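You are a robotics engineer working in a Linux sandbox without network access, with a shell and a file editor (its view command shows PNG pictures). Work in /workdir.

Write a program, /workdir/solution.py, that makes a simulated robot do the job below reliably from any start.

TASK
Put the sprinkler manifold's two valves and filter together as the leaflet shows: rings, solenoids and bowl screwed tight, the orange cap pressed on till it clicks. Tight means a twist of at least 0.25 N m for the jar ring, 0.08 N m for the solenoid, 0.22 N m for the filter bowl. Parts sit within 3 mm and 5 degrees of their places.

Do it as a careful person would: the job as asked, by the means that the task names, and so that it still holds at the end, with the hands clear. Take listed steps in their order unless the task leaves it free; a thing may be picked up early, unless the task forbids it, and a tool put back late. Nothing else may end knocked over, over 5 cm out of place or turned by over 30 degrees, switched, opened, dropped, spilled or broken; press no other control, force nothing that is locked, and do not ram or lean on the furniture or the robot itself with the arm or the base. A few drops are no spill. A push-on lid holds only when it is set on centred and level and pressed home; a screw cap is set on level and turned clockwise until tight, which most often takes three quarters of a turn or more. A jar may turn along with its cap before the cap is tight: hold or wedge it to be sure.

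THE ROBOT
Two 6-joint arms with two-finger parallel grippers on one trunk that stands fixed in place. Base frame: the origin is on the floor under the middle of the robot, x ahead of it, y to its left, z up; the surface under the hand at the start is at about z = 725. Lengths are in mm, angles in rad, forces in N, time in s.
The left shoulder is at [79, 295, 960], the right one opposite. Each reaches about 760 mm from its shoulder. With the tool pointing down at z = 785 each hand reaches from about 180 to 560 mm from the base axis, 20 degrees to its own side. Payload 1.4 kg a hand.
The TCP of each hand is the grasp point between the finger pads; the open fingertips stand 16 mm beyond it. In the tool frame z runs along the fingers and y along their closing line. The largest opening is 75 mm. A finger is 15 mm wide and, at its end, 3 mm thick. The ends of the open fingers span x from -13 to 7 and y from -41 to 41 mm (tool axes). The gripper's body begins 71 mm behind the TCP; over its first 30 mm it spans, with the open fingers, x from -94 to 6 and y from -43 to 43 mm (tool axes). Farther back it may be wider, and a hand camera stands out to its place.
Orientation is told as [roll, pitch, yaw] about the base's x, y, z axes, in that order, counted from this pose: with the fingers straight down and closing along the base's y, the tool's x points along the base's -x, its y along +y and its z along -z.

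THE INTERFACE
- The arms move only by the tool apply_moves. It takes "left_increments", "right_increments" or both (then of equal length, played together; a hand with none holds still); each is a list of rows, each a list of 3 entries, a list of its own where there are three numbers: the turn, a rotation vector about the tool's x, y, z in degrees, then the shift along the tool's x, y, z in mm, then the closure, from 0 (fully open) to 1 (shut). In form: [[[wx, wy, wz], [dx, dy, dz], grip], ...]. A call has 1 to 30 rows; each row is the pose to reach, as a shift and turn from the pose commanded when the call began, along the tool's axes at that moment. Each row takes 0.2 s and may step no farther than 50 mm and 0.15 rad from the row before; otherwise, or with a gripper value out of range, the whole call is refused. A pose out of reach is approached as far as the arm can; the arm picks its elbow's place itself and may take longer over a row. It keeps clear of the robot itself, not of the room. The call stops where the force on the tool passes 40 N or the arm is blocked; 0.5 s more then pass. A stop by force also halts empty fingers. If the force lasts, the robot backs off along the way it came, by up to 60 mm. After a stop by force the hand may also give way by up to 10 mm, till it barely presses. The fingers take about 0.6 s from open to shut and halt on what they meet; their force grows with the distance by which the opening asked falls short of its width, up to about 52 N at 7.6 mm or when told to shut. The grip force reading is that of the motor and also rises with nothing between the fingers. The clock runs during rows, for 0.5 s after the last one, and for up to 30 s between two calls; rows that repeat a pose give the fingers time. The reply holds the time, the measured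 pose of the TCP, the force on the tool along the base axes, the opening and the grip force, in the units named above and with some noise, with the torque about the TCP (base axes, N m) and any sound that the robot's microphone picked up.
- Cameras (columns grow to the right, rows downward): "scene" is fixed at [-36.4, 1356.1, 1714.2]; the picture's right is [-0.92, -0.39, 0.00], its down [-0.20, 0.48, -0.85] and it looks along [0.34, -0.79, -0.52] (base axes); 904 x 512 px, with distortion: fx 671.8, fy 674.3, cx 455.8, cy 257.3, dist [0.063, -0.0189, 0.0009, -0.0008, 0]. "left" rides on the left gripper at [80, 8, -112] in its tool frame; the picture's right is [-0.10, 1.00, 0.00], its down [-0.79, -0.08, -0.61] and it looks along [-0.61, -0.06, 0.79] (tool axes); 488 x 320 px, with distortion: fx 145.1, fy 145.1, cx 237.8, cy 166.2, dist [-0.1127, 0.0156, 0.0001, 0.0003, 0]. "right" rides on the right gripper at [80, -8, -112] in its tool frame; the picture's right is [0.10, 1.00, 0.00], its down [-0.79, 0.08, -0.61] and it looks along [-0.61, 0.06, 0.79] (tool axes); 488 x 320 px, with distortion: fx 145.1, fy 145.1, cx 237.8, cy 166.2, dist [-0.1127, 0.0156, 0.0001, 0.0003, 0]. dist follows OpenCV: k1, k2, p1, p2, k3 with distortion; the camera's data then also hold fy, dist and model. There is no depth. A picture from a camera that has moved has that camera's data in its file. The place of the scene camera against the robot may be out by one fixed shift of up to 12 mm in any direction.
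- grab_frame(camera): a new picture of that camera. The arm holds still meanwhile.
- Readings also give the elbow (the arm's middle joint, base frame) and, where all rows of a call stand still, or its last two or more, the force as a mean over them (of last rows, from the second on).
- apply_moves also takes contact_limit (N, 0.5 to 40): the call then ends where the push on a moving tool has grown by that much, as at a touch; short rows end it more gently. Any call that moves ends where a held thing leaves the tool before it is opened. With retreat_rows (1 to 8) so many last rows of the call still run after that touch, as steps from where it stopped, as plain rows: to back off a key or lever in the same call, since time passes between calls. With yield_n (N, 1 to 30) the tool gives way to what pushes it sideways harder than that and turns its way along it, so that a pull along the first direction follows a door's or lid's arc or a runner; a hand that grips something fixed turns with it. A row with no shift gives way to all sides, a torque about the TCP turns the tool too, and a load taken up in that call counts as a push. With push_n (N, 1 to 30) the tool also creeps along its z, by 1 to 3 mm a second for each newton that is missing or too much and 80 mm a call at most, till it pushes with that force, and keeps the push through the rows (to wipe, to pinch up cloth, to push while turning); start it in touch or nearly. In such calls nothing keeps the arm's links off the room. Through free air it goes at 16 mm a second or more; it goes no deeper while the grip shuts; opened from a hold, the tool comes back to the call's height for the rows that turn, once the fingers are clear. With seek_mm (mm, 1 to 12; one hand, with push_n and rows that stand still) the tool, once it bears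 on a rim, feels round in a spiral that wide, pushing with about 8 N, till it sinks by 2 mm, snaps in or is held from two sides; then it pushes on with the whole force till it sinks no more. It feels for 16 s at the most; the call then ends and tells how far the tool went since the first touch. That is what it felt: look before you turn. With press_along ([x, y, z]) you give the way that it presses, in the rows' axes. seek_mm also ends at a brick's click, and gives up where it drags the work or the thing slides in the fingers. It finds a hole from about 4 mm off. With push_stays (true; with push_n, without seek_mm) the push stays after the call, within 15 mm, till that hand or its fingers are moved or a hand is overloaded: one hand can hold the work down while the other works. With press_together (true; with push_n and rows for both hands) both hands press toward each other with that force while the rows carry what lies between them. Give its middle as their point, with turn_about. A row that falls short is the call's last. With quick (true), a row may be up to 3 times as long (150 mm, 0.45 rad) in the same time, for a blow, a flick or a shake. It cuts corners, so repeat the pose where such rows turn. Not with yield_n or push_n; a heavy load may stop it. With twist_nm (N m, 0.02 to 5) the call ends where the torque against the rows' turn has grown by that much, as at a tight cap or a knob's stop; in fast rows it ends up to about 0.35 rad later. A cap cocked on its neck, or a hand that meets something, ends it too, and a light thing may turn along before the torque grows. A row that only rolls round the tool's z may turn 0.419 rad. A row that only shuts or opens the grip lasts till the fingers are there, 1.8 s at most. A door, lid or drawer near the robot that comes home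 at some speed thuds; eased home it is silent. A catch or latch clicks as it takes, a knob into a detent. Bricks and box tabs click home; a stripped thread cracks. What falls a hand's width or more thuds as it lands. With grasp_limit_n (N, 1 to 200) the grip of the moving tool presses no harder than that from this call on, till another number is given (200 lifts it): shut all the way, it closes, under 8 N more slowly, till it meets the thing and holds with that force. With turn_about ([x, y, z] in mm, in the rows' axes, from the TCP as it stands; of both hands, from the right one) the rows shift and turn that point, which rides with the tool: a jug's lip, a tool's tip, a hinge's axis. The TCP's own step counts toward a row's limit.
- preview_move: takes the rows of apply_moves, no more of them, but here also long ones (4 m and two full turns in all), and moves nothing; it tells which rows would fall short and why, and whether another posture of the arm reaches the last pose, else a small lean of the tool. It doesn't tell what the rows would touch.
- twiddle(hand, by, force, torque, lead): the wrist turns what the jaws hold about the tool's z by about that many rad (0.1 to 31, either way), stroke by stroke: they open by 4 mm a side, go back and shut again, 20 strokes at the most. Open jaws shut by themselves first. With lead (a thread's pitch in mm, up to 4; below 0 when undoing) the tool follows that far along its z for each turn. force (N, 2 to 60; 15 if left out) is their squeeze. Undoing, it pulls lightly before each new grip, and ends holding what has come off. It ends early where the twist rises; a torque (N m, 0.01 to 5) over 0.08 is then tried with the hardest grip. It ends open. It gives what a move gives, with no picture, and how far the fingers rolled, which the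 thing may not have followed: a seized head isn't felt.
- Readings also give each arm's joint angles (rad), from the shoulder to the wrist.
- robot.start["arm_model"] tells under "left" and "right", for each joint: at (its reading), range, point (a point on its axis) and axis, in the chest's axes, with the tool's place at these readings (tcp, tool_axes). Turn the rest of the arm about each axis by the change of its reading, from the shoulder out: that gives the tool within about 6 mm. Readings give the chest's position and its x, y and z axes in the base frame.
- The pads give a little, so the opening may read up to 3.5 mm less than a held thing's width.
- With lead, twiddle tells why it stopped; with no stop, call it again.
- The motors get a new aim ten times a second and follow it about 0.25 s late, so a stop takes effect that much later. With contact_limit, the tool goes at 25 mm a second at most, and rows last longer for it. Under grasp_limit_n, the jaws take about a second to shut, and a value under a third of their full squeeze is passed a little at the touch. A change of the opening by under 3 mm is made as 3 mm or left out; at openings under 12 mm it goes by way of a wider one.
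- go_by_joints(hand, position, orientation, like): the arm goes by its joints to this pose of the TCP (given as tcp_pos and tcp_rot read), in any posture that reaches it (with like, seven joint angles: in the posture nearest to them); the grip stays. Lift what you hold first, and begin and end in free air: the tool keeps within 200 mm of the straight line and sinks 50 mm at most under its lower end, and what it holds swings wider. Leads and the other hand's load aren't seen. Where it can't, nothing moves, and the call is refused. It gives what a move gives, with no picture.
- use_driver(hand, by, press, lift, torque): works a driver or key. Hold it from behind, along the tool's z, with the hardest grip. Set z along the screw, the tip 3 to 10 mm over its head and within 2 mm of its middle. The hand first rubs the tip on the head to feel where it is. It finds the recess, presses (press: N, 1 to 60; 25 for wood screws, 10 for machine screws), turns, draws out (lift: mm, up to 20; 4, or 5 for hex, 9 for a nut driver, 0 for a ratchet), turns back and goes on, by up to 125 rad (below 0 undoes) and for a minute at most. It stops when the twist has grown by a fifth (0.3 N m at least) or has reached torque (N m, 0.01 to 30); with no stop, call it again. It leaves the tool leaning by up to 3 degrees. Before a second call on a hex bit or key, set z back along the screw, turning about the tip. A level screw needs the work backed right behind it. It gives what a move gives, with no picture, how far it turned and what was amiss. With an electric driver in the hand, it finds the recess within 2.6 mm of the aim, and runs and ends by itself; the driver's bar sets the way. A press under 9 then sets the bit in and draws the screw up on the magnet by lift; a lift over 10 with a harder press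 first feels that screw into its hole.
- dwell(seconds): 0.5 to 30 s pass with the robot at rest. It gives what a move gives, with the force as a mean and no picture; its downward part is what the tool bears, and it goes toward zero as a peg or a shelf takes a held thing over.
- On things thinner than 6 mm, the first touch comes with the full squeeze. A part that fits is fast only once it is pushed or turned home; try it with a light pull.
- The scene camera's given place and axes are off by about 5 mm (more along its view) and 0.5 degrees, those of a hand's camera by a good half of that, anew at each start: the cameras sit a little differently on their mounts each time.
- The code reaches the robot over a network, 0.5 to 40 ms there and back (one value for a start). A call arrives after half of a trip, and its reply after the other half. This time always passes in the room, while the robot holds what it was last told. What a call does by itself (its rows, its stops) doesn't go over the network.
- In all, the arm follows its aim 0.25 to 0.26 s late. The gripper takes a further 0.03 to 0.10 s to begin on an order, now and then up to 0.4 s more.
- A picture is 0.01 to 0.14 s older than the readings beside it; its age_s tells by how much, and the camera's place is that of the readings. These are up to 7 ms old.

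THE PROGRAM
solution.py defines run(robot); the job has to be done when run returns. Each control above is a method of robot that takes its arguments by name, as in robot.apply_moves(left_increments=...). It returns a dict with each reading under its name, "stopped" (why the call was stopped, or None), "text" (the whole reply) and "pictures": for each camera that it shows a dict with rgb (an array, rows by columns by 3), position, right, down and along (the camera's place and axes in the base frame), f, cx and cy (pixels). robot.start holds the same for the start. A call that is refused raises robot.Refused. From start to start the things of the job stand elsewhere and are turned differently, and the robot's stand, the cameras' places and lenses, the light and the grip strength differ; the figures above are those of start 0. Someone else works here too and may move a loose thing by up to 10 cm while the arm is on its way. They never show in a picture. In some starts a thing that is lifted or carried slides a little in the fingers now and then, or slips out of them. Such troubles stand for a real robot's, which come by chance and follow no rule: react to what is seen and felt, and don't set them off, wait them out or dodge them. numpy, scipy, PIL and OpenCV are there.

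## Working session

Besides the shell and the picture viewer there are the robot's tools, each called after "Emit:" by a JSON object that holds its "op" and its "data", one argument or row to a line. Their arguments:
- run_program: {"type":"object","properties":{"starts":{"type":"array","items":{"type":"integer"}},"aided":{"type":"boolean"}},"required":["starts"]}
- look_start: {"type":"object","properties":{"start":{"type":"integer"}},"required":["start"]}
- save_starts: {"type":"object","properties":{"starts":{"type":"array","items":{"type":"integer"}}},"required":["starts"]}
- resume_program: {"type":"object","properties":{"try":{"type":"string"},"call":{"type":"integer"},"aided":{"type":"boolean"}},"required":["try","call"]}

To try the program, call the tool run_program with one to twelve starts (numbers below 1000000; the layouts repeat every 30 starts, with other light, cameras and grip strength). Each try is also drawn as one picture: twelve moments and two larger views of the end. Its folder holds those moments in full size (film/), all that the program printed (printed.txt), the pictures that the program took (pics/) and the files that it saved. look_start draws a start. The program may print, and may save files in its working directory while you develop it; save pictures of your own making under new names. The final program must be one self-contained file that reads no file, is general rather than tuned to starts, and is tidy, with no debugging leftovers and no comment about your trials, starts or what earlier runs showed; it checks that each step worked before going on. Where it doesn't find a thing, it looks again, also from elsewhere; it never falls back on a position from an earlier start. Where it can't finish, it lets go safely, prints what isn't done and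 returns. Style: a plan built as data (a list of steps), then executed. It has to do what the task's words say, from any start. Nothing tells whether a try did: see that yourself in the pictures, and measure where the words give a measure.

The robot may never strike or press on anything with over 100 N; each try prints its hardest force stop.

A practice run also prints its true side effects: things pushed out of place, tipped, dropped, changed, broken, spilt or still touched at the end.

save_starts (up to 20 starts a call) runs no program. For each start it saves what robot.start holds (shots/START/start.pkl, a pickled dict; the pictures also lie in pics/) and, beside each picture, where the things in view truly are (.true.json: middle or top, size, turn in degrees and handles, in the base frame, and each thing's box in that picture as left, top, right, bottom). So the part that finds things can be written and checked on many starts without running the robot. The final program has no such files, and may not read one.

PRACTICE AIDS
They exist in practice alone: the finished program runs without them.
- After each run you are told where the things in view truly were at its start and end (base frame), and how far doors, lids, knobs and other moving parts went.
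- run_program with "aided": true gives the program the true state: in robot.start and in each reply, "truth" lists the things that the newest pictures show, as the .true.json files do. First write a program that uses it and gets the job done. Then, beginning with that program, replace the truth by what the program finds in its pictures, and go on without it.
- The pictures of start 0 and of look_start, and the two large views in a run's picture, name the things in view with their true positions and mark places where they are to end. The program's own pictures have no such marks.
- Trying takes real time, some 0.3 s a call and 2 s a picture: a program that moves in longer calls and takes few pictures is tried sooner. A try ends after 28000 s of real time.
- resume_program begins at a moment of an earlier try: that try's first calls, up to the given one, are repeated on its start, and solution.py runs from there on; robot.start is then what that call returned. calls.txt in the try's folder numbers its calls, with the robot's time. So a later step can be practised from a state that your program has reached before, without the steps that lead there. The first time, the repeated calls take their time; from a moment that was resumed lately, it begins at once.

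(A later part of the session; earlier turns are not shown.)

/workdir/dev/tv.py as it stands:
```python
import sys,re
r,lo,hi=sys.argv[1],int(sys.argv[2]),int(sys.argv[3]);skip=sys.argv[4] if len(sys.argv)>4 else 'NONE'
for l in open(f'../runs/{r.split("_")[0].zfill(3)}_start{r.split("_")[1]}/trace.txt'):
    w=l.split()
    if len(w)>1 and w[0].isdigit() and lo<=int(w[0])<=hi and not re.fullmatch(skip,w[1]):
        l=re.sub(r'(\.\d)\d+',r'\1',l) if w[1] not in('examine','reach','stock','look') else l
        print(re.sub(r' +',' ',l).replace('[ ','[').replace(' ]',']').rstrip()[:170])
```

Emit:
{"op": "run_program", "data": {
  "starts": [14,104,134,3,10,100,7,53,143,5,110,120],
  "aided": true
}}

```text
start 14: the program ran to its end; ended at 514 s after 294 calls; force stops 0; side effects: none; picture: runs/030_start14/film.png
truly, at the start (base frame, mm): diaphragm middle [490.0, 230.0, 750.0], turned -90.0 degrees; spring middle [434.0, -100.0, 734.0], turned -24.0 degrees; bonnet middle [418.0, 249.0, 748.0], turned -8.0 degrees; plunger middle [400.0, -19.0, 740.0], turned -56.0 degrees; diaphragm middle [436.0, 124.0, 740.0], turned 76.0 degrees; spring middle [537.0, -137.0, 746.0], turned 100.0 degrees; bonnet middle [580.0, 154.0, 760.0], turned -90.0 degrees; plunger middle [481.0, -108.0, 752.0], turned 90.0 degrees; gasket middle [582.0, -262.0, 747.0], turned -90.0 degrees; filter screen middle [548.0, -322.0, 772.0], turned 141.0 degrees; jar ring middle [622.0, 240.0, 746.0], turned 62.0 degrees; solenoid middle [412.0, 31.0, 738.0], turned -123.0 degrees; jar ring middle [678.0, 146.0, 746.0], turned -90.0 degrees; solenoid middle [429.0, -339.0, 738.0], turned 173.0 degrees; filter bowl middle [672.0, -324.0, 759.0], turned 107.0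 degrees; flush cap middle [414.0, -212.0, 732.0], turned -10.0 degrees
truly, at the end (base frame, mm): diaphragm middle [490.0, 230.0, 750.0], turned -90.0 degrees; spring middle [434.0, -100.0, 734.0], turned -24.0 degrees; plunger middle [400.0, -19.0, 740.0], turned -56.0 degrees; diaphragm middle [436.0, 124.0, 740.0], turned 77.0 degrees; spring middle [537.0, -137.0, 746.0], turned 100.0 degrees; bonnet middle [580.0, 154.0, 760.0], turned -90.0 degrees; plunger middle [481.0, -108.0, 752.0], turned 90.0 degrees; gasket middle [582.0, -262.0, 747.0], turned -90.0 degrees; jar ring middle [622.0, 240.0, 746.0], turned 62.0 degrees; solenoid middle [412.0, 31.0, 738.0], turned -123.0 degrees; jar ring middle [678.0, 146.0, 746.0], turned -90.0 degrees; solenoid middle [429.0, -339.0, 738.0], turned 173.0 degrees; filter bowl middle [629.0, 36.0, 822.0], turned -101.0 degrees; flush cap middle [629.0, 36.0, 865.0], turned -47.0 degrees; folded teal t-shirt middle [576.0, -527.0, 777.0], turned -90.0 degrees; black tray middle [570.0, 450.0, 740.0], turned -90.0 degrees
The valves and the filter are put together.

start 104: the program ran to its end; ended at 742 s after 426 calls; force stops 0; side effects: none; picture: runs/030_start104/film.png
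truly, at the start (base frame, mm): diaphragm middle [490.0, 230.0, 750.0], turned -90.0 degrees; spring middle [434.0, -100.0, 734.0], turned -24.0 degrees; bonnet middle [418.0, 249.0, 748.0], turned -8.0 degrees; plunger middle [400.0, -19.0, 740.0], turned -56.0 degrees; diaphragm middle [436.0, 124.0, 740.0], turned 76.0 degrees; spring middle [537.0, -137.0, 746.0], turned 100.0 degrees; bonnet middle [580.0, 154.0, 760.0], turned -90.0 degrees; plunger middle [481.0, -108.0, 752.0], turned 90.0 degrees; gasket middle [582.0, -262.0, 747.0], turned -90.0 degrees; filter screen middle [548.0, -322.0, 772.0], turned 141.0 degrees; jar ring middle [622.0, 240.0, 746.0], turned 62.0 degrees; solenoid middle [412.0, 31.0, 738.0], turned -123.0 degrees; jar ring middle [678.0, 146.0, 746.0], turned -90.0 degrees; solenoid middle [429.0, -339.0, 738.0], turned 173.0 degrees; filter bowl middle [672.0, -324.0, 759.0], turned 107.0 degrees; flush cap middle [414.0, -212.0, 732.0], turned -10.0 degrees
truly, at the end (base frame, mm): spring middle [434.0, -100.0, 734.0], turned -24.0 degrees; plunger middle [400.0, -19.0, 740.0], turned -56.0 degrees; diaphragm middle [436.0, 124.0, 740.0], turned 77.0 degrees; spring middle [537.0, -137.0, 746.0], turned 100.0 degrees; bonnet middle [580.0, 154.0, 760.0], turned -90.0 degrees; plunger middle [481.0, -108.0, 752.0], turned 90.0 degrees; gasket middle [582.0, -262.0, 747.0], turned -90.0 degrees; jar ring middle [622.0, 240.0, 746.0], turned 62.0 degrees; solenoid middle [412.0, 31.0, 738.0], turned -123.0 degrees; jar ring middle [678.0, 146.0, 746.0], turned -90.0 degrees; solenoid middle [429.0, -339.0, 738.0], turned 173.0 degrees; filter bowl middle [629.0, 36.0, 822.0], turned -116.0 degrees; flush cap middle [629.0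, 36.0, 864.0], turned -42.0 degrees; yellow towel middle [545.0, 442.0, 749.0], its own corners [[653.0, 432.0, 730.0], [606.0, 531.0, 730.0], [445.0, 490.0, 774.0], [503.0, 324.0, 747.0]], 23% lying open; black tray middle [570.0, 450.0, 740.0], turned -90.0 degrees; folded teal t-shirt middle [576.0, -527.0, 777.0], turned -90.0 degrees
orange cap, filter: the orange cap slipped out of the fingers
orange cap, filter: the orange cap does not go in
The valves and the filter are put together.

start 134: the program ran to its end; ended at 491 s after 283 calls; force stops 0; side effects: none; picture: runs/030_start134/film.png
truly, at the start (base frame, mm): diaphragm middle [490.0, 230.0, 750.0], turned -90.0 degrees; spring middle [434.0, -100.0, 734.0], turned -24.0 degrees; bonnet middle [418.0, 249.0, 748.0], turned -8.0 degrees; plunger middle [400.0, -19.0, 740.0], turned -56.0 degrees; diaphragm middle [436.0, 124.0, 740.0], turned 76.0 degrees; spring middle [537.0, -137.0, 746.0], turned 100.0 degrees; bonnet middle [580.0, 154.0, 760.0], turned -90.0 degrees; plunger middle [481.0, -108.0, 752.0], turned 90.0 degrees; gasket middle [582.0, -262.0, 747.0], turned -90.0 degrees; filter screen middle [548.0, -322.0, 772.0], turned 141.0 degrees; jar ring middle [622.0, 240.0, 746.0], turned 62.0 degrees; solenoid middle [412.0, 31.0, 738.0], turned -123.0 degrees; jar ring middle [678.0, 146.0, 746.0], turned -90.0 degrees; solenoid middle [429.0, -339.0, 738.0], turned 173.0 degrees; filter bowl middle [672.0, -324.0, 759.0], turned 107.0 degrees; flush cap middle [414.0, -212.0, 732.0], turned -10.0 degrees
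truly, at the end (base frame, mm): diaphragm middle [490.0, 230.0, 750.0], turned -90.0 degrees; spring middle [434.0, -100.0, 734.0], turned -24.0 degrees; bonnet middle [418.0, 249.0, 748.0], turned -8.0 degrees; plunger middle [400.0, -19.0, 740.0], turned -56.0 degrees; diaphragm middle [436.0, 124.0, 740.0], turned 77.0 degrees; spring middle [537.0, -137.0, 746.0], turned 100.0 degrees; bonnet middle [580.0, 154.0, 760.0], turned -90.0 degrees; plunger middle [481.0, -108.0, 752.0], turned 90.0 degrees; gasket middle [582.0, -262.0, 747.0], turned -90.0 degrees; jar ring middle [622.0, 240.0, 746.0], turned 62.0 degrees; solenoid middle [412.0, 31.0, 738.0], turned -123.0 degrees; jar ring middle [678.0, 146.0, 746.0], turned -90.0 degrees; solenoid middle [429.0, -339.0, 738.0], turned 173.0 degrees; filter bowl middle [629.0, 36.0, 822.0], turned -103.0 degrees; flush cap middle [629.0, 36.0, 865.0], turned -67.0 degrees; yellow towel middle [545.0, 442.0, 749.0], its own corners [[653.0, 432.0, 730.0], [606.0, 531.0, 730.0], [445.0, 490.0, 774.0], [503.0, 324.0, 747.0]], 23% lying open
The valves and the filter are put together.

start 3: the program ran to its end; ended at 549 s after 310 calls; force stops 0; side effects: none; picture: runs/030_start3/film.png
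truly, at the start (base frame, mm): diaphragm middle [379.0, 219.0, 738.0], turned -36.0 degrees; spring middle [494.0, -141.0, 746.0], turned -97.0 degrees; bonnet middle [353.0, 134.0, 748.0], turned -159.0 degrees; plunger middle [348.0, -140.0, 740.0], turned 28.0 degrees; diaphragm middle [453.0, 223.0, 750.0], turned -179.0 degrees; spring middle [390.0, 43.0, 732.0], turned -90.0 degrees; bonnet middle [560.0, 154.0, 760.0], turned -94.0 degrees; plunger middle [366.0, -40.0, 740.0], turned 114.0 degrees; gasket middle [532.0, -262.0, 747.0], turned -90.0 degrees; filter screen middle [563.0, -320.0, 772.0], turned -150.0 degrees; jar ring middle [628.0, 232.0, 746.0], turned -90.0 degrees; solenoid middle [421.0, -125.0, 750.0], turned -163.0 degrees; jar ring middle [628.0, 146.0, 746.0], turned -90.0 degrees; solenoid middle [458.0, -300.0, 750.0], turned 0.0 degrees; filter bowl middle [654.0, -354.0, 759.0], turned -103.0 degrees; flush cap middle [367.0, -200.0, 732.0], turned -35.0 degrees
truly, at the end (base frame, mm): diaphragm middle [379.0, 219.0, 738.0], turned -36.0 degrees; spring middle [494.0, -141.0, 746.0], turned -97.0 degrees; bonnet middle [353.0, 134.0, 748.0], turned -159.0 degrees; plunger middle [348.0, -140.0, 740.0], turned 28.0 degrees; spring middle [390.0, 43.0, 732.0], turned -90.0 degrees; bonnet middle [560.0, 154.0, 760.0], turned -94.0 degrees; plunger middle [366.0, -40.0, 740.0], turned 114.0 degrees; gasket middle [532.0, -262.0, 747.0], turned -90.0 degrees; jar ring middle [628.0, 232.0, 746.0], turned -90.0 degrees; solenoid middle [421.0, -127.0, 750.0], turned -79.0 degrees; jar ring middle [628.0, 146.0, 746.0], turned -90.0 degrees; solenoid middle [459.0, -297.0, 750.0], turned 65.0 degrees; filter bowl middle [579.0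, 36.0, 822.0], turned -131.0 degrees; flush cap middle [578.0, 36.0, 865.0], turned 136.0 degrees; black tray middle [520.0, 450.0, 740.0], turned -90.0 degrees; folded teal t-shirt middle [526.0, -527.0, 777.0], turned -90.0 degrees
The valves and the filter are put together.

start 10: the program ran to its end; ended at 527 s after 286 calls; force stops 0; side effects: none; picture: runs/030_start10/film.png
truly, at the start (base frame, mm): diaphragm middle [424.0, 273.0, 750.0], turned 176.0 degrees; spring middle [369.0, 129.0, 734.0], turned -114.0 degrees; bonnet middle [377.0, 198.0, 748.0], turned 81.0 degrees; plunger middle [408.0, -24.0, 752.0], turned -172.0 degrees; diaphragm middle [466.0, 213.0, 750.0], turned -98.0 degrees; spring middle [385.0, 81.0, 734.0], turned 38.0 degrees; bonnet middle [556.0, 205.0, 760.0], turned 81.0 degrees; plunger middle [508.0, -153.0, 752.0], turned 103.0 degrees; gasket middle [532.0, -212.0, 747.0], turned -90.0 degrees; filter screen middle [668.0, -304.0, 772.0], turned -65.0 degrees; jar ring middle [628.0, 282.0, 746.0], turned -90.0 degrees; solenoid middle [369.0, -26.0, 738.0], turned 123.0 degrees; jar ring middle [628.0, 196.0, 746.0], turned -90.0 degrees; solenoid middle [359.0, -257.0, 738.0], turned 160.0 degrees; filter bowl middle [582.0, -288.0, 759.0], turned 160.0 degrees; flush cap middle [369.0, -314.0, 732.0], turned 10.0 degrees
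truly, at the end (base frame, mm): diaphragm middle [424.0, 273.0, 750.0], turned 176.0 degrees; spring middle [369.0, 129.0, 734.0], turned -114.0 degrees; bonnet middle [377.0, 198.0, 748.0], turned 81.0 degrees; plunger middle [408.0, -24.0, 752.0], turned -172.0 degrees; diaphragm middle [466.0, 213.0, 750.0], turned -98.0 degrees; spring middle [385.0, 81.0, 734.0], turned 38.0 degrees; bonnet middle [556.0, 205.0, 760.0], turned 81.0 degrees; plunger middle [508.0, -153.0, 752.0], turned 103.0 degrees; gasket middle [532.0, -212.0, 747.0], turned -90.0 degrees; jar ring middle [628.0, 282.0, 746.0], turned -90.0 degrees; solenoid middle [369.0, -26.0, 738.0], turned 123.0 degrees; jar ring middle [628.0, 196.0, 746.0], turned -90.0 degrees; solenoid middle [359.0, -257.0, 738.0], turned 160.0 degrees; filter bowl middle [581.0, 86.0, 822.0], turned 154.0 degrees; flush cap middle [581.0, 86.0, 865.0], turned -121.0 degrees; yellow towel middle [494.0, 492.0, 749.0], its own corners [[603.0, 483.0, 730.0], [556.0, 581.0, 730.0], [395.0, 540.0, 774.0], [452.0, 374.0, 747.0]], 23% lying open
The valves and the filter are put together.

start 100: the program ran to its end; ended at 555 s after 306 calls; force stops 0; side effects: none; picture: runs/030_start100/film.png
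truly, at the start (base frame, mm): diaphragm middle [424.0, 273.0, 750.0], turned 176.0 degrees; spring middle [369.0, 129.0, 734.0], turned -114.0 degrees; bonnet middle [377.0, 198.0, 748.0], turned 81.0 degrees; plunger middle [408.0, -24.0, 752.0], turned -172.0 degrees; diaphragm middle [466.0, 213.0, 750.0], turned -98.0 degrees; spring middle [385.0, 81.0, 734.0], turned 38.0 degrees; bonnet middle [556.0, 205.0, 760.0], turned 81.0 degrees; plunger middle [508.0, -153.0, 752.0], turned 103.0 degrees; gasket middle [532.0, -212.0, 747.0], turned -90.0 degrees; filter screen middle [668.0, -304.0, 772.0], turned -65.0 degrees; jar ring middle [628.0, 282.0, 746.0], turned -90.0 degrees; solenoid middle [369.0, -26.0, 738.0], turned 123.0 degrees; jar ring middle [628.0, 196.0, 746.0], turned -90.0 degrees; solenoid middle [359.0, -257.0, 738.0], turned 160.0 degrees; filter bowl middle [582.0, -289.0, 759.0], turned 159.0 degrees; flush cap middle [369.0, -314.0, 732.0], turned 10.0 degrees
truly, at the end (base frame, mm): diaphragm middle [424.0, 273.0, 750.0], turned 176.0 degrees; spring middle [369.0, 129.0, 734.0], turned -114.0 degrees; bonnet middle [377.0, 198.0, 748.0], turned 81.0 degrees; plunger middle [408.0, -24.0, 752.0], turned -172.0 degrees; diaphragm middle [466.0, 213.0, 750.0], turned -98.0 degrees; spring middle [385.0, 81.0, 734.0], turned 38.0 degrees; bonnet middle [556.0, 205.0, 760.0], turned 81.0 degrees; plunger middle [508.0, -153.0, 752.0], turned 103.0 degrees; gasket middle [532.0, -212.0, 747.0], turned -90.0 degrees; jar ring middle [628.0, 282.0, 746.0], turned -90.0 degrees; solenoid middle [369.0, -26.0, 738.0], turned 123.0 degrees; jar ring middle [628.0, 196.0, 746.0], turned -90.0 degrees; solenoid middle [359.0, -257.0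, 738.0], turned 160.0 degrees; filter bowl middle [578.0, 86.0, 823.0], turned 163.0 degrees; flush cap middle [578.0, 86.0, 865.0], turned -112.0 degrees; yellow towel middle [495.0, 492.0, 749.0], its own corners [[603.0, 482.0, 730.0], [556.0, 581.0, 730.0], [395.0, 540.0, 774.0], [453.0, 374.0, 747.0]], 23% lying open
orange cap, filter: the arm was stopped on its way
orange cap, filter: the arm was stopped on its way
orange cap, filter: the arm was stopped on its way
The valves and the filter are put together.

start 7: the program ran to its end; ended at 1100 s after 620 calls; force stops 0; side effects: none; picture: runs/030_start7/film.png
truly, at the start (base frame, mm): diaphragm middle [372.0, 209.0, 738.0], turned 92.0 degrees; spring middle [352.0, 110.0, 734.0], turned -113.0 degrees; bonnet middle [530.0, 330.0, 760.0], turned -90.0 degrees; plunger middle [474.0, -33.0, 752.0], turned 59.0 degrees; diaphragm middle [343.0, 284.0, 738.0], turned 17.0 degrees; spring middle [501.0, -33.0, 746.0], turned 110.0 degrees; bonnet middle [530.0, 254.0, 760.0], turned -90.0 degrees; plunger middle [502.0, -108.0, 752.0], turned -171.0 degrees; gasket middle [532.0, -162.0, 747.0], turned -90.0 degrees; filter screen middle [491.0, -237.0, 772.0], turned -27.0 degrees; jar ring middle [632.0, 364.0, 746.0], turned -73.0 degrees; solenoid middle [371.0, 80.0, 738.0], turned 179.0 degrees; jar ring middle [628.0, 246.0, 746.0], turned -90.0 degrees; solenoid middle [434.0, -69.0, 750.0], turned -62.0 degrees; filter bowl middle [614.0, -187.0, 759.0], turned 72.0 degrees; flush cap middle [420.0, -287.0, 737.0], turned 3.0 degrees
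truly, at the end (base frame, mm): diaphragm middle [372.0, 209.0, 738.0], turned 92.0 degrees; spring middle [352.0, 110.0, 734.0], turned -113.0 degrees; bonnet middle [530.0, 330.0, 760.0], turned -90.0 degrees; plunger middle [474.0, -33.0, 752.0], turned 59.0 degrees; diaphragm middle [343.0, 284.0, 738.0], turned 17.0 degrees; spring middle [501.0, -33.0, 746.0], turned 110.0 degrees; bonnet middle [530.0, 254.0, 760.0], turned -90.0 degrees; plunger middle [502.0, -108.0, 752.0], turned -171.0 degrees; gasket middle [532.0, -162.0, 747.0], turned -90.0 degrees; jar ring middle [632.0, 364.0, 746.0], turned -73.0 degrees; solenoid middle [371.0, 80.0, 738.0], turned 179.0 degrees; jar ring middle [628.0, 246.0, 746.0], turned -90.0 degrees; solenoid middle [435.0, -72.0, 750.0], turned -66.0 degrees; filter bowl middle [579.0, 136.0, 822.0], turned -102.0 degrees; flush cap middle [579.0, 136.0, 864.0], turned 25.0 degrees; folded teal t-shirt middle [526.0, -427.0, 777.0], turned -90.0 degrees
orange cap, filter: the orange cap does not go in
orange cap, filter: the orange cap does not go in
orange cap, filter: the orange cap does not go in
The valves and the filter are put together.

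start 53: the program ran to its end; ended at 549 s after 312 calls; force stops 0; side effects: none; picture: runs/030_start53/film.png
truly, at the start (base frame, mm): diaphragm middle [377.0, 197.0, 738.0], turned -35.0 degrees; spring middle [412.0, -58.0, 746.0], turned -140.0 degrees; bonnet middle [461.0, 188.0, 760.0], turned 90.0 degrees; plunger middle [482.0, -192.0, 752.0], turned -143.0 degrees; diaphragm middle [361.0, 115.0, 738.0], turned -100.0 degrees; spring middle [370.0, -60.0, 734.0], turned -122.0 degrees; bonnet middle [530.0, 104.0, 760.0], turned -90.0 degrees; plunger middle [372.0, 14.0, 740.0], turned 115.0 degrees; gasket middle [532.0, -312.0, 747.0], turned -90.0 degrees; filter screen middle [560.0, -401.0, 772.0], turned -89.0 degrees; jar ring middle [615.0, 187.0, 746.0], turned 38.0 degrees; solenoid middle [414.0, -115.0, 750.0], turned 42.0 degrees; jar ring middle [628.0, 96.0, 746.0], turned -90.0 degrees; solenoid middle [371.0, -367.0, 738.0], turned 89.0 degrees; filter bowl middle [623.0, -378.0, 759.0], turned 49.0 degrees; flush cap middle [386.0, -309.0, 737.0], turned -88.0 degrees
truly, at the end (base frame, mm): diaphragm middle [377.0, 197.0, 738.0], turned -35.0 degrees; spring middle [412.0, -58.0, 746.0], turned -140.0 degrees; bonnet middle [461.0, 188.0, 760.0], turned 90.0 degrees; plunger middle [482.0, -192.0, 752.0], turned -143.0 degrees; diaphragm middle [361.0, 115.0, 738.0], turned -100.0 degrees; spring middle [370.0, -60.0, 734.0], turned -122.0 degrees; bonnet middle [530.0, 104.0, 760.0], turned -90.0 degrees; plunger middle [372.0, 14.0, 740.0], turned 115.0 degrees; gasket middle [532.0, -312.0, 747.0], turned -90.0 degrees; jar ring middle [615.0, 187.0, 746.0], turned 38.0 degrees; solenoid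 middle [414.0, -115.0, 750.0], turned 42.0 degrees; jar ring middle [628.0, 96.0, 746.0], turned -90.0 degrees; solenoid middle [371.0, -367.0, 738.0], turned 89.0 degrees; filter bowl middle [579.0, -14.0, 822.0], turned -149.0 degrees; flush cap middle [579.0, -14.0, 864.0], turned 127.0 degrees; yellow towel middle [495.0, 392.0, 749.0], its own corners [[603.0, 382.0, 730.0], [556.0, 481.0, 730.0], [395.0, 440.0, 774.0], [453.0, 274.0, 747.0]], 23% lying open
The valves and the filter are put together.

start 143: the program ran to its end; ended at 530 s after 302 calls; force stops 0; side effects: none; picture: runs/030_start143/film.png
truly, at the start (base frame, mm): diaphragm middle [377.0, 197.0, 738.0], turned -35.0 degrees; spring middle [412.0, -58.0, 746.0], turned -140.0 degrees; bonnet middle [461.0, 188.0, 760.0], turned 90.0 degrees; plunger middle [482.0, -192.0, 752.0], turned -143.0 degrees; diaphragm middle [361.0, 115.0, 738.0], turned -100.0 degrees; spring middle [370.0, -60.0, 734.0], turned -122.0 degrees; bonnet middle [530.0, 104.0, 760.0], turned -90.0 degrees; plunger middle [372.0, 14.0, 740.0], turned 115.0 degrees; gasket middle [532.0, -312.0, 747.0], turned -90.0 degrees; filter screen middle [560.0, -401.0, 772.0], turned -89.0 degrees; jar ring middle [615.0, 187.0, 746.0], turned 38.0 degrees; solenoid middle [414.0, -115.0, 750.0], turned 42.0 degrees; jar ring middle [628.0, 96.0, 746.0], turned -90.0 degrees; solenoid middle [371.0, -367.0, 738.0], turned 89.0 degrees; filter bowl middle [623.0, -378.0, 759.0], turned 49.0 degrees; flush cap middle [386.0, -309.0, 737.0], turned -88.0 degrees
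truly, at the end (base frame, mm): diaphragm middle [377.0, 197.0, 738.0], turned -35.0 degrees; spring middle [412.0, -58.0, 746.0], turned -140.0 degrees; bonnet middle [461.0, 188.0, 760.0], turned 90.0 degrees; plunger middle [482.0, -192.0, 752.0], turned -143.0 degrees; diaphragm middle [361.0, 115.0, 738.0], turned -100.0 degrees; spring middle [370.0, -60.0, 734.0], turned -122.0 degrees; bonnet middle [530.0, 104.0, 760.0], turned -90.0 degrees; plunger middle [372.0, 14.0, 740.0], turned 115.0 degrees; gasket middle [532.0, -312.0, 747.0], turned -90.0 degrees; jar ring middle [615.0, 187.0, 746.0], turned 38.0 degrees; solenoid middle [415.0, -115.0, 750.0], turned 42.0 degrees; jar ring middle [628.0, 96.0, 746.0], turned -90.0 degrees; solenoid middle [371.0, -367.0, 738.0], turned 89.0 degrees; filter bowl middle [579.0, -14.0, 822.0], turned -163.0 degrees; flush cap middle [579.0, -14.0, 864.0], turned 128.0 degrees; yellow towel middle [495.0, 392.0, 749.0], its own corners [[603.0, 382.0, 730.0], [556.0, 481.0, 730.0], [395.0, 440.0, 774.0], [453.0, 274.0, 747.0]], 23% lying open
The valves and the filter are put together.

start 5: the program ran to its end; ended at 603 s after 351 calls; force stops 0; side effects: none; picture: runs/030_start5/film.png
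truly, at the start (base frame, mm): diaphragm middle [514.0, 292.0, 750.0], turned 52.0 degrees; spring middle [460.0, -25.0, 746.0], turned 39.0 degrees; bonnet middle [423.0, 336.0, 748.0], turned -38.0 degrees; plunger middle [417.0, 129.0, 740.0], turned 61.0 degrees; diaphragm middle [429.0, 240.0, 738.0], turned 123.0 degrees; spring middle [398.0, 61.0, 734.0], turned -60.0 degrees; bonnet middle [580.0, 254.0, 760.0], turned -90.0 degrees; plunger middle [440.0, 162.0, 740.0], turned -115.0 degrees; gasket middle [582.0, -162.0, 747.0], turned -90.0 degrees; filter screen middle [673.0, -259.0, 772.0], turned 170.0 degrees; jar ring middle [684.0, 369.0, 746.0], turned 83.0 degrees; solenoid middle [400.0, 12.0, 738.0], turned -104.0 degrees; jar ring middle [678.0, 246.0, 746.0], turned -90.0 degrees; solenoid middle [463.0, -97.0, 750.0], turned 10.0 degrees; filter bowl middle [701.0, -173.0, 759.0], turned 161.0 degrees; flush cap middle [472.0, -140.0, 744.0], turned 12.0 degrees
truly, at the end (base frame, mm): diaphragm middle [513.0, 292.0, 750.0], turned 52.0 degrees; spring middle [459.0, -25.0, 746.0], turned 39.0 degrees; bonnet middle [423.0, 336.0, 748.0], turned -38.0 degrees; plunger middle [417.0, 129.0, 740.0], turned 61.0 degrees; diaphragm middle [428.0, 240.0, 738.0], turned 124.0 degrees; spring middle [398.0, 61.0, 734.0], turned -60.0 degrees; bonnet middle [579.0, 255.0, 760.0], turned -90.0 degrees; plunger middle [440.0, 162.0, 740.0], turned -115.0 degrees; gasket middle [582.0, -161.0, 747.0], turned -90.0 degrees; jar ring middle [683.0, 370.0, 746.0], turned 83.0 degrees; solenoid middle [400.0, 12.0, 738.0], turned -104.0 degrees; jar ring middle [677.0, 247.0, 746.0], turned -90.0 degrees; solenoid middle [463.0, -99.0, 750.0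], turned -79.0 degrees; filter bowl middle [629.0, 137.0, 822.0], turned 174.0 degrees; flush cap middle [629.0, 137.0, 864.0], turned 56.0 degrees; folded teal t-shirt middle [576.0, -427.0, 777.0], turned -90.0 degrees
filter screen, filter: a move is out of reach
The valves and the filter are put together.

start 110: the program ran to its end; ended at 551 s after 312 calls; force stops 0; side effects: none; picture: runs/030_start110/film.png
truly, at the start (base frame, mm): diaphragm middle [461.0, 256.0, 750.0], turned -3.0 degrees; spring middle [375.0, 130.0, 732.0], turned 91.0 degrees; bonnet middle [436.0, 336.0, 760.0], turned 93.0 degrees; plunger middle [387.0, 148.0, 740.0], turned 8.0 degrees; diaphragm middle [373.0, 288.0, 738.0], turned -84.0 degrees; spring middle [344.0, 83.0, 734.0], turned 43.0 degrees; bonnet middle [530.0, 254.0, 760.0], turned -90.0 degrees; plunger middle [415.0, 174.0, 752.0], turned 166.0 degrees; gasket middle [532.0, -162.0, 747.0], turned -90.0 degrees; filter screen middle [477.0, -259.0, 772.0], turned 29.0 degrees; jar ring middle [645.0, 363.0, 746.0], turned -173.0 degrees; solenoid middle [346.0, 27.0, 738.0], turned 172.0 degrees; jar ring middle [628.0, 246.0, 746.0], turned -90.0 degrees; solenoid middle [335.0, -167.0, 738.0], turned -99.0 degrees; filter bowl middle [623.0, -217.0, 759.0], turned 9.0 degrees; flush cap middle [366.0, -239.0, 732.0], turned 127.0 degrees
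truly, at the end (base frame, mm): diaphragm middle [461.0, 256.0, 750.0], turned -3.0 degrees; spring middle [375.0, 130.0, 732.0], turned 91.0 degrees; bonnet middle [436.0, 336.0, 760.0], turned 93.0 degrees; plunger middle [387.0, 148.0, 740.0], turned 8.0 degrees; diaphragm middle [373.0, 288.0, 738.0], turned -84.0 degrees; spring middle [344.0, 83.0, 734.0], turned 43.0 degrees; bonnet middle [530.0, 254.0, 760.0], turned -90.0 degrees; plunger middle [415.0, 174.0, 752.0], turned 166.0 degrees; gasket middle [532.0, -162.0, 747.0], turned -90.0 degrees; jar ring middle [645.0, 363.0, 746.0], turned -173.0 degrees; solenoid middle [346.0, 27.0, 738.0], turned 172.0 degrees; jar ring middle [628.0, 246.0, 746.0], turned -90.0 degrees; solenoid middle [335.0, -167.0, 738.0], turned -99.0 degrees; filter bowl middle [578.0, 136.0, 823.0], turned -144.0 degrees; flush cap middle [578.0, 136.0, 864.0], turned 169.0 degrees; folded teal t-shirt middle [526.0, -427.0, 777.0], turned -90.0 degrees
The valves and the filter are put together.

start 120: the program ran to its end; ended at 483 s after 278 calls; force stops 0; side effects: none; picture: runs/030_start120/film.png
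truly, at the start (base frame, mm): diaphragm middle [408.0, 271.0, 738.0], turned -171.0 degrees; spring middle [407.0, 39.0, 734.0], turned 52.0 degrees; bonnet middle [580.0, 330.0, 760.0], turned -90.0 degrees; plunger middle [406.0, 100.0, 740.0], turned -96.0 degrees; diaphragm middle [473.0, 296.0, 750.0], turned -147.0 degrees; spring middle [432.0, 1.0, 734.0], turned 141.0 degrees; bonnet middle [580.0, 254.0, 760.0], turned -90.0 degrees; plunger middle [545.0, -107.0, 752.0], turned -152.0 degrees; gasket middle [582.0, -162.0, 747.0], turned -90.0 degrees; filter screen middle [552.0, -231.0, 772.0], turned 149.0 degrees; jar ring middle [701.0, 350.0, 746.0], turned 174.0 degrees; solenoid middle [413.0, 179.0, 738.0], turned -179.0 degrees; jar ring middle [678.0, 246.0, 746.0], turned -90.0 degrees; solenoid middle [390.0, -174.0, 738.0], turned -83.0 degrees; filter bowl middle [721.0, -233.0, 756.0], turned -18.0 degrees; flush cap middle [464.0, -208.0, 744.0], turned 41.0 degrees
truly, at the end (base frame, mm): spring middle [407.0, 39.0, 734.0], turned 52.0 degrees; bonnet middle [579.0, 330.0, 760.0], turned -90.0 degrees; plunger middle [406.0, 100.0, 740.0], turned -96.0 degrees; spring middle [432.0, 1.0, 734.0], turned 141.0 degrees; bonnet middle [579.0, 254.0, 760.0], turned -90.0 degrees; plunger middle [544.0, -107.0, 752.0], turned -151.0 degrees; gasket middle [581.0, -162.0, 747.0], turned -90.0 degrees; jar ring middle [700.0, 350.0, 746.0], turned 174.0 degrees; solenoid middle [413.0, 179.0, 738.0], turned -179.0 degrees; jar ring middle [677.0, 246.0, 746.0], turned -90.0 degrees; solenoid middle [390.0, -174.0, 738.0], turned -83.0 degrees; filter bowl middle [627.0, 136.0, 822.0], turned 155.0 degrees; flush cap middle [627.0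, 136.0, 864.0], turned 78.0 degrees; folded teal t-shirt middle [576.0, -427.0, 777.0], turned -90.0 degrees; folded teal t-shirt middle [580.0, -432.0, 756.0], turned -89.0 degrees; yellow towel middle [545.0, 542.0, 749.0], its own corners [[653.0, 532.0, 730.0], [606.0, 631.0, 730.0], [445.0, 590.0, 774.0], [503.0, 424.0, 747.0]], 23% lying open
The valves and the filter are put together.
```

```bash
cd /workdir/dev; cp ../tmp/clean_v9.py ../solution.py; for s in 14 104 134 3 10 100 7 53 143 5 110 120; do echo "== $s"; awk '/BEGIN 1 /{exit} /BEGIN 0 /{f=1} f' ../runs/030_start$s/trace.txt | grep -E "examine|STEP|straightened|TROUBLE" | tail -6 | sed 's/filter screen//; s/  */ /g' | cut -c1-130; done
```

```text
== 14
37 STEP filter [367.86 0. -0.26] 0
69 examine (41,86,77.4) t4 q0.24 sh0.49 e1.10 TRUE t3 err(-0.6,-0.8,0.4)
69 STEP filter [ 0.63 3.67 42.44] 0
87 straightened [ 0.8 0.25 41.38]
94 examine (41,86,76.0) t2 q0.40 sh0.39 e1.10 TRUE t1 err(0.4,-0.2,-1.0)
94 STEP filter [ 0.84 2.16 41.02] 0
== 104
36 STEP filter [367.89 0. -0.11] 0
65 examine (41,86,77.4) t2 q0.25 sh0.41 e1.10 TRUE t2 err(0.5,-1.1,0.4)
65 STEP filter [ 1.18 2.17 42.39] 0
83 straightened [ 1.16 0.05 41.57]
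90 examine (41,86,76.1) t1 q0.42 sh0.41 e1.10 TRUE t0 err(0.3,-0.4,-0.9)
90 STEP filter [ 1.18 1.34 41.07] 0
== 134
37 STEP filter [367.83 0. -0.19] 0
69 examine (41,86,77.4) t2 q0.23 sh0.46 e1.10 TRUE t1 err(-0.2,-1.0,0.4)
69 STEP filter [ 1.03 2.33 42.35] 0
83 straightened [ 0.69 0.48 41.98]
90 examine (41,86,76.3) t3 q0.41 sh0.42 e1.10 TRUE t1 err(0.8,0.2,-0.7)
90 STEP filter [ 1.41 2.93 41.28] 0
== 3
36 STEP filter [357.02 0. -0.1 ] 0
69 examine (40,86,77.1) t2 q0.30 sh0.50 e1.10 TRUE t0 err(0.7,-0.3,0.1)
69 STEP filter [ 0.35 1.54 42.12] 0
83 straightened [ 0.5 0.61 40.88]
90 examine (40,85,76.0) t1 q0.51 sh0.42 e1.10 TRUE t0 err(0.4,-0.6,-1.0)
90 STEP filter [ 1.23 0.73 40.98] 0
== 10
36 STEP filter [400.3 0.88 -0.04] 0
70 examine (40,85,77.2) t1 q0.32 sh0.51 e1.10 TRUE t0 err(0.6,-1.1,0.2)
70 STEP filter [ 0.56 0.81 42.17] 0
84 straightened [ 0.4 0.24 41.79]
91 examine (39,86,76.5) t1 q0.44 sh0.40 e1.10 TRUE t1 err(0.1,-0.1,-0.5)
91 STEP filter [ 0.41 1.03 41.52] 0
== 100
36 STEP filter [401.37 3.11 3.83] 0
69 examine (41,86,77.2) t4 q0.35 sh0.52 e1.10 TRUE t3 err(-0.2,-0.8,0.2)
69 STEP filter [ 0.74 4.1 42.23] 0
85 straightened [ 1.59 0.17 41.52]
92 examine (40,86,76.3) t1 q0.44 sh0.41 e1.10 TRUE t1 err(0.4,-0.0,-0.7)
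92 STEP filter [ 0.48 0.55 41.35] 0
== 7
36 STEP filter [383.85 0. 0.04] 0
71 examine (40,86,77.0) t0 q0.25 sh0.45 e1.10 TRUE t0 err(-0.7,-0.3,-0.0)
71 STEP filter [ 0.19 0.39 41.96] 0
86 straightened [ 0.43 0.13 42.11]
93 examine (41,86,76.6) t0 q0.45 sh0.38 e1.10 TRUE t0 err(0.0,-0.4,-0.4)
93 STEP filter [ 0.56 0.24 41.61] 0
== 53
36 STEP filter [387.1 1.65 -0.1 ] 0
69 examine (41,86,76.9) t2 q0.31 sh0.49 e1.10 TRUE t1 err(0.2,-1.3,-0.1)
69 STEP filter [ 0.34 2.35 41.91] 0
82 straightened [ 0.65 0.37 41.54]
89 examine (41,86,76.7) t2 q0.48 sh0.41 e1.10 TRUE t1 err(0.4,0.1,-0.3)
89 STEP filter [ 1.03 1.93 41.7 ] 0
== 143
36 STEP filter [387.72 0. 0.07] 0
69 examine (41,86,76.9) t3 q0.34 sh0.52 e1.10 TRUE t1 err(0.1,-1.2,-0.1)
69 STEP filter [ 0.62 2.84 41.91] 0
82 straightened [ 0.68 0.39 42. ]
89 examine (40,87,76.9) t1 q0.50 sh0.41 e1.10 TRUE t1 err(0.5,-0.4,-0.1)
89 STEP filter [ 0.66 0.93 41.91] 0
== 5
73 STEP filter [399.89 0. 0.28] 0
137 examine (40,86,77.2) t4 q0.29 sh0.54 e1.10 TRUE t3 err(0.2,-1.3,-0.8)
137 STEP filter [ 1.11 3.97 42.23] 0
153 straightened [ 0.55 0.09 41.04]
160 examine (40,86,76.2) t1 q0.38 sh0.39 e1.10 TRUE t0 err(1.1,-0.2,-0.8)
160 STEP filter [ 0.93 0.78 41.23] 0
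== 110
36 STEP filter [408.79 0. -0.14] 0
68 examine (41,86,76.5) t2 q0.23 sh0.48 e1.10 TRUE t0 err(1.0,-0.3,-0.5)
68 STEP filter [ 1.06 2.08 41.48] 0
81 straightened [ 0.53 0.19 41.05]
88 examine (40,86,77.0) t1 q0.40 sh0.37 e1.10 TRUE t2 err(0.6,-0.5,-0.0)
88 STEP filter [ 0.79 1.32 41.96] 0
== 120
36 STEP filter [375.39 0. 0.02] 0
74 examine (39,86,77.0) t1 q0.20 sh0.45 e1.10 TRUE t1 err(0.1,-0.3,-0.0)
74 STEP filter [ 0.56 0.69 41.98] 0
89 straightened [ 0.57 0.3 41.64]
96 examine (40,86,76.4) t1 q0.38 sh0.37 e1.10 TRUE t0 err(1.2,0.1,-0.6)
96 STEP filter [ 1.13 1.04 41.44] 0
```

```bash
cd /workdir/dev; n=$(grep "BEGIN 2 " ../runs/030_start7/trace.txt | head -1 | awk '{print $1}'); python tv.py 30_7 $n 700 'look|miss|guide|refit|route|drag|turn|screw|hold|shut' | cut -c1-140 | head -110
```

```text
229 examine filter bowl (40,86,83.9) t1 q0.25 sh0.40 e1.10 TRUE t0 err(1.1,0.5,-1.1)
229 STEP filter bowl filter [0.5 0.6 38.4] 0
229 BEGIN 2 orange cap filter t 0
234 examine orange cap (-120,-336,-0.2) t90 q0.55 sh0.30 e1.00 TRUE t90 err(-0.3,1.0,-0.2)
234 STEP orange cap filter [450.6 90.0 -7.7] 0
234 plan orange cap [('right', 70, 3.4, [-0.0, 0.0, 1.0, 559.8, 133.2, 864.0])]
237 reach orange cap (-119,-335,-0.2) t90 q0.63 sh0.26 e1.00 rival2.5 d1.0 TRUE t90 err(0.5,1.6,-0.2)
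246 held err [-1.7 0.0 -1.2] tilt 9 172
252 held err [-0.5 0.4 -0.7] tilt 8 172
256 entry [-0.9 0.1 138.3 -6.1 -5.3] lag [-1.4 0.8 1.1]
257 enter [2.4 2.8 129.4 -1.0 -1.0] lag [-3.8 -0.7 -1.4]
258 circled [0.6 -0.9 128.7 -0.4 -0.5] lag [-2.9 1.7 -0.0]
262 held err [0.6 0.1 -0.2] tilt 8 172
266 entry [-1.9 -1.0 135.5 -5.9 -5.0] lag [-0.3 1.7 3.3]
267 enter [2.1 1.7 129.4 -1.1 -1.0] lag [-3.2 -0.1 -0.7]
268 circled [0.5 -1.1 128.9 -0.4 -0.4] lag [-2.5 2.0 0.5]
272 held err [-0.0 -0.4 -0.0] tilt 0 178
276 entry [-0.4 -1.3 135.7 -0.1 -0.0] lag [-0.7 3.1 3.4]
277 enter [-0.1 -0.9 129.2 -0.2 -0.1] lag [-0.7 3.1 0.9]
278 circled [0.7 1.0 130.1 -0.7 -0.4] lag [-1.5 1.1 0.2]
282 held err [0.2 0.6 -0.3] tilt 8 172
286 entry [1.2 1.2 137.4 -6.1 -4.9] lag [-1.6 1.5 1.8]
287 enter [4.9 4.7 130.3 -1.4 -1.2] lag [-3.7 -0.8 -1.8]
288 circled [2.0 0.0 129.4 -0.9 -0.8] lag [-2.3 2.6 -0.3]
292 held err [0.2 0.6 0.3] tilt 8 172
296 entry [-3.4 -4.4 135.4 -6.0 -5.2] lag [-1.2 3.5 4.5]
297 enter [0.0 0.2 130.0 -0.8 -1.] lag [-3.5 0.2 0.3]
298 circled [-2.0 -2.9 129.6 -0.4 -0.6] lag [-2.4 2.3 1.0]
302 held err [0.9 1.5 1.0] tilt 8 172
304 entry [-2.3 -0.1 134.6 -6.0 -4.9] lag [-1.2 1.6 3.6]
305 enter [2.5 2.7 130.0 -1.0 -0.8] lag [-4.5 -0.6 -1.1]
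306 circled [-0.6 -1.0 129.3 -0.5 -0.4] lag [-2.0 1.8 0.4]
310 held err [0.7 0.2 -0.4] tilt 8 172
314 entry [-0.1 -2.1 134.6 -5.9 -5.0] lag [-2.1 2.4 3.5]
315 enter [2.9 2.7 130.1 -1.0 -1.1] lag [-4.4 -0.7 -1.3]
316 circled [-0.2 -0.6 129.7 -0.5 -0.5] lag [-2.6 1.3 -0.4]
317 put back the orange cap does not go in
322 held err [0.5 -0.2 -0.0] tilt 89 90
326 TROUBLE orange cap Blocked('the orange cap does not go in') insert<put_in<bring<bring
326 BEGIN 1 filter bowl filter t 576
331 examine filter bowl (40,85,83.9) t0 q0.24 sh0.38 e1.10 TRUE t0 err(0.9,-0.8,-1.1)
331 STEP filter bowl filter [0.8 0.4 38.4] 0
331 BEGIN 2 orange cap filter t 0
336 examine orange cap (-120,-334,-0.3) t90 q0.61 sh0.35 e1.00 TRUE t90 err(1.0,1.3,-0.3)
336 STEP orange cap filter [447.8 90. -7.8] 0
336 plan orange cap [('right', 80, 1.0, [-0.0, 0.0, 1.0, 559.5, 132.8, 864.0])]
339 reach orange cap (-121,-334,-0.3) t90 q0.65 sh0.39 e1.00 rival1.4 d1.5 TRUE t90 err(-0.3,0.6,-0.3)
349 held err [0.2 -1. 0.2] tilt 8 172
353 held err [0.0 -0.4 -0.1] tilt 8 172
357 entry [-0.1 -2.6 134.8 -2.7 -7.4] lag [-0.5 1.1 0.5]
358 enter [2.1 2.6 130.9 -1.1 -1.3] lag [-2.1 -2.3 -4.9]
359 circled [-0.8 -0.5 130.5 -0.4 -0.7] lag [-0.5 -0.5 -4.2]
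363 held err [0.2 -0.9 1.1] tilt 9 172
367 entry [-0.3 -1.5 136.5 -2.5 -7.4] lag [-0.2 -0.1 -1.]
368 enter [1.6 1.6 130.4 -1.1 -1.2] lag [-1.1 -1.9 -5.1]
369 circled [0.2 -0.7 129.9 -0.7 -0.7] lag [-0.9 -0.2 -4.1]
373 held err [0.2 -0.0 0.1] tilt 1 180
377 entry [-0.2 -2.0 134.1 -0.1 0.0] lag [-0.2 1.0 0.1]
378 enter [0.7 0.3 129.7 -0.9 -0.3] lag [-0.9 -0.9 -3.5]
379 circled [1.8 0.6 129.9 -1.3 -0.6] lag [-1.9 -1.2 -3.6]
383 held err [0.1 -1.3 0.1] tilt 8 172
385 entry [0.1 0.5 135.6 -3.0 -7.4] lag [-0.4 0.6 0.4]
386 enter [2.7 4.0 130.8 -1.0 -1.0] lag [-2.0 -1.5 -4.9]
387 circled [-0.3 2.5 129.9 -0.4 -0.5] lag [-0.3 -0.5 -3.2]
391 held err [0.1 -0.8 0.8] tilt 8 172
394 entry [-1.6 -4.0 135.4 -2.5 -7.4] lag [-0.0 1.1 -0.9]
395 enter [1.2 0.1 130.2 -0.9 -1.0] lag [-2.1 -1.5 -5.3]
396 circled [-1.0 -2.9 129.8 -0.6 -0.6] lag [-1.2 0.3 -4.5]
400 held err [-0.0 -1.0 -0.6] tilt 8 173
403 entry [-1.7 -1.8 135.2 -2.7 -7.4] lag [0.3 0.5 -0.6]
404 enter [1.2 1.5 130.3 -0.7 -1.2] lag [-1.0 -1.7 -5.5]
405 circled [1.3 -1.1 129.6 -0.7 -0.8] lag [-1.7 0.3 -4.0]
409 held err [-0.1 -1.0 -0.6] tilt 8 173
411 entry [0.4 -2.0 136.1 -2.9 -7.5] lag [-0.5 0.6 -1.6]
412 enter [2.1 1.7 130.9 -1.0 -1.4] lag [-2.5 -1.2 -6.4]
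413 circled [-1.3 0.6 130. -0.5 -0.9] lag [-0.4 -0.9 -5.1]
414 put back the orange cap does not go in
418 held err [-0.3 -0.4 1.1] tilt 90 90
422 TROUBLE orange cap Blocked('the orange cap does not go in') insert<put_in<bring<bring
422 BEGIN 1 filter bowl filter t 743
427 examine filter bowl (40,85,84.1) t1 q0.27 sh0.42 e1.10 TRUE t0 err(0.8,-0.7,-0.9)
427 STEP filter bowl filter [0.7 0.5 38.6] 0
427 BEGIN 2 orange cap filter t 0
432 examine orange cap (-124,-357,-4.5) t180 q0.81 sh0.44 e1.00 TRUE t180 err(0.2,0.6,0.5)
432 STEP orange cap filter [471.5 180.0 -12.0] 0
432 plan orange cap [('right', -135, 7.8, [0.7, -0.7, 0.0, 404.7, -171.7, 748.8]), ('right', 65, 4.0, [0.0, 0.0, 1.0, 559.4, 133.0, 864.0])]
435 reach orange cap (-124,-358,-4.5) t180 q0.60 sh0.35 e1.00 rival1.1 d1.2 TRUE t180 err(-0.4,-0.4,0.5)
442 held err [-0.5 0.2 1.8] tilt 90 90
450 examine orange cap (-108,-228,11.8) t90 q0.72 sh0.47 e1.00 TRUE t90 err(0.2,-0.5,-0.2)
450 STEP orange cap filter [345.9 90.0 4.2] 0
450 plan orange cap [('right', 65, 4.0, [0.0, 0.0, 1.0, 559.6, 133.4, 864.0])]
453 reach orange cap (-108,-228,11.8) t90 q0.64 sh0.35 e1.00 rival1.5 d0.6 TRUE t90 err(-0.4,-0.7,-0.2)
463 held err [2.1 0.3 0.3] tilt 8 8
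469 held err [2.4 -0.2 -0.1] tilt 8 8
473 entry [-2.0 -0.4 137.1 -7.8 -0.9] lag [0.6 0.7 -0.3]
474 enter [0.1 1.0 130.2 -0.8 -0.0] lag [0.4 0.0 -3.5]
475 circled [1.4 0.6 129.5 -0.6 -0.4] lag [-0.8 -0.6 -3.1]
479 held err [2.8 0.0 -0.4] tilt 7 8
483 entry [-1.6 0.6 138.2 -8. -1.5] lag [0.6 -0.6 -1.5]
484 enter [1.6 1.4 129.5 -0.9 0.0] lag [-1.4 -0.1 -3.4]
485 circled [1.5 -0.0 129.9 -1.2 -0.3] lag [-1.4 -0.5 -3.9]
489 held err [2.3 -0.3 -0.0] tilt 1 2
493 entry [0.9 0.0 136.2 -0.3 -0.0] lag [-0.4 0.6 -0.6]
494 enter [0.4 0.8 129.5 -0.6 -0.3] lag [0.5 0.1 -3.1]
495 circled [1.9 1.2 128.6 -0.6 -0.6] lag [-1.0 -0.4 -2.5]
499 held err [2.8 0.3 -0.4] tilt 7 8
503 entry [0.8 -0.0 136.4 -8.0 -1.1] lag [0.3 0.6 -0.8]
504 enter [3.5 1.3 130.0 -0.9 0.2] lag [-0.6 0.4 -3.7]
505 circled [2.5 1.1 128.8 -0.8 0.] lag [0.1 -0.7 -3.1]
509 held err [2.0 -0.3 -0.1] tilt 7 8
```

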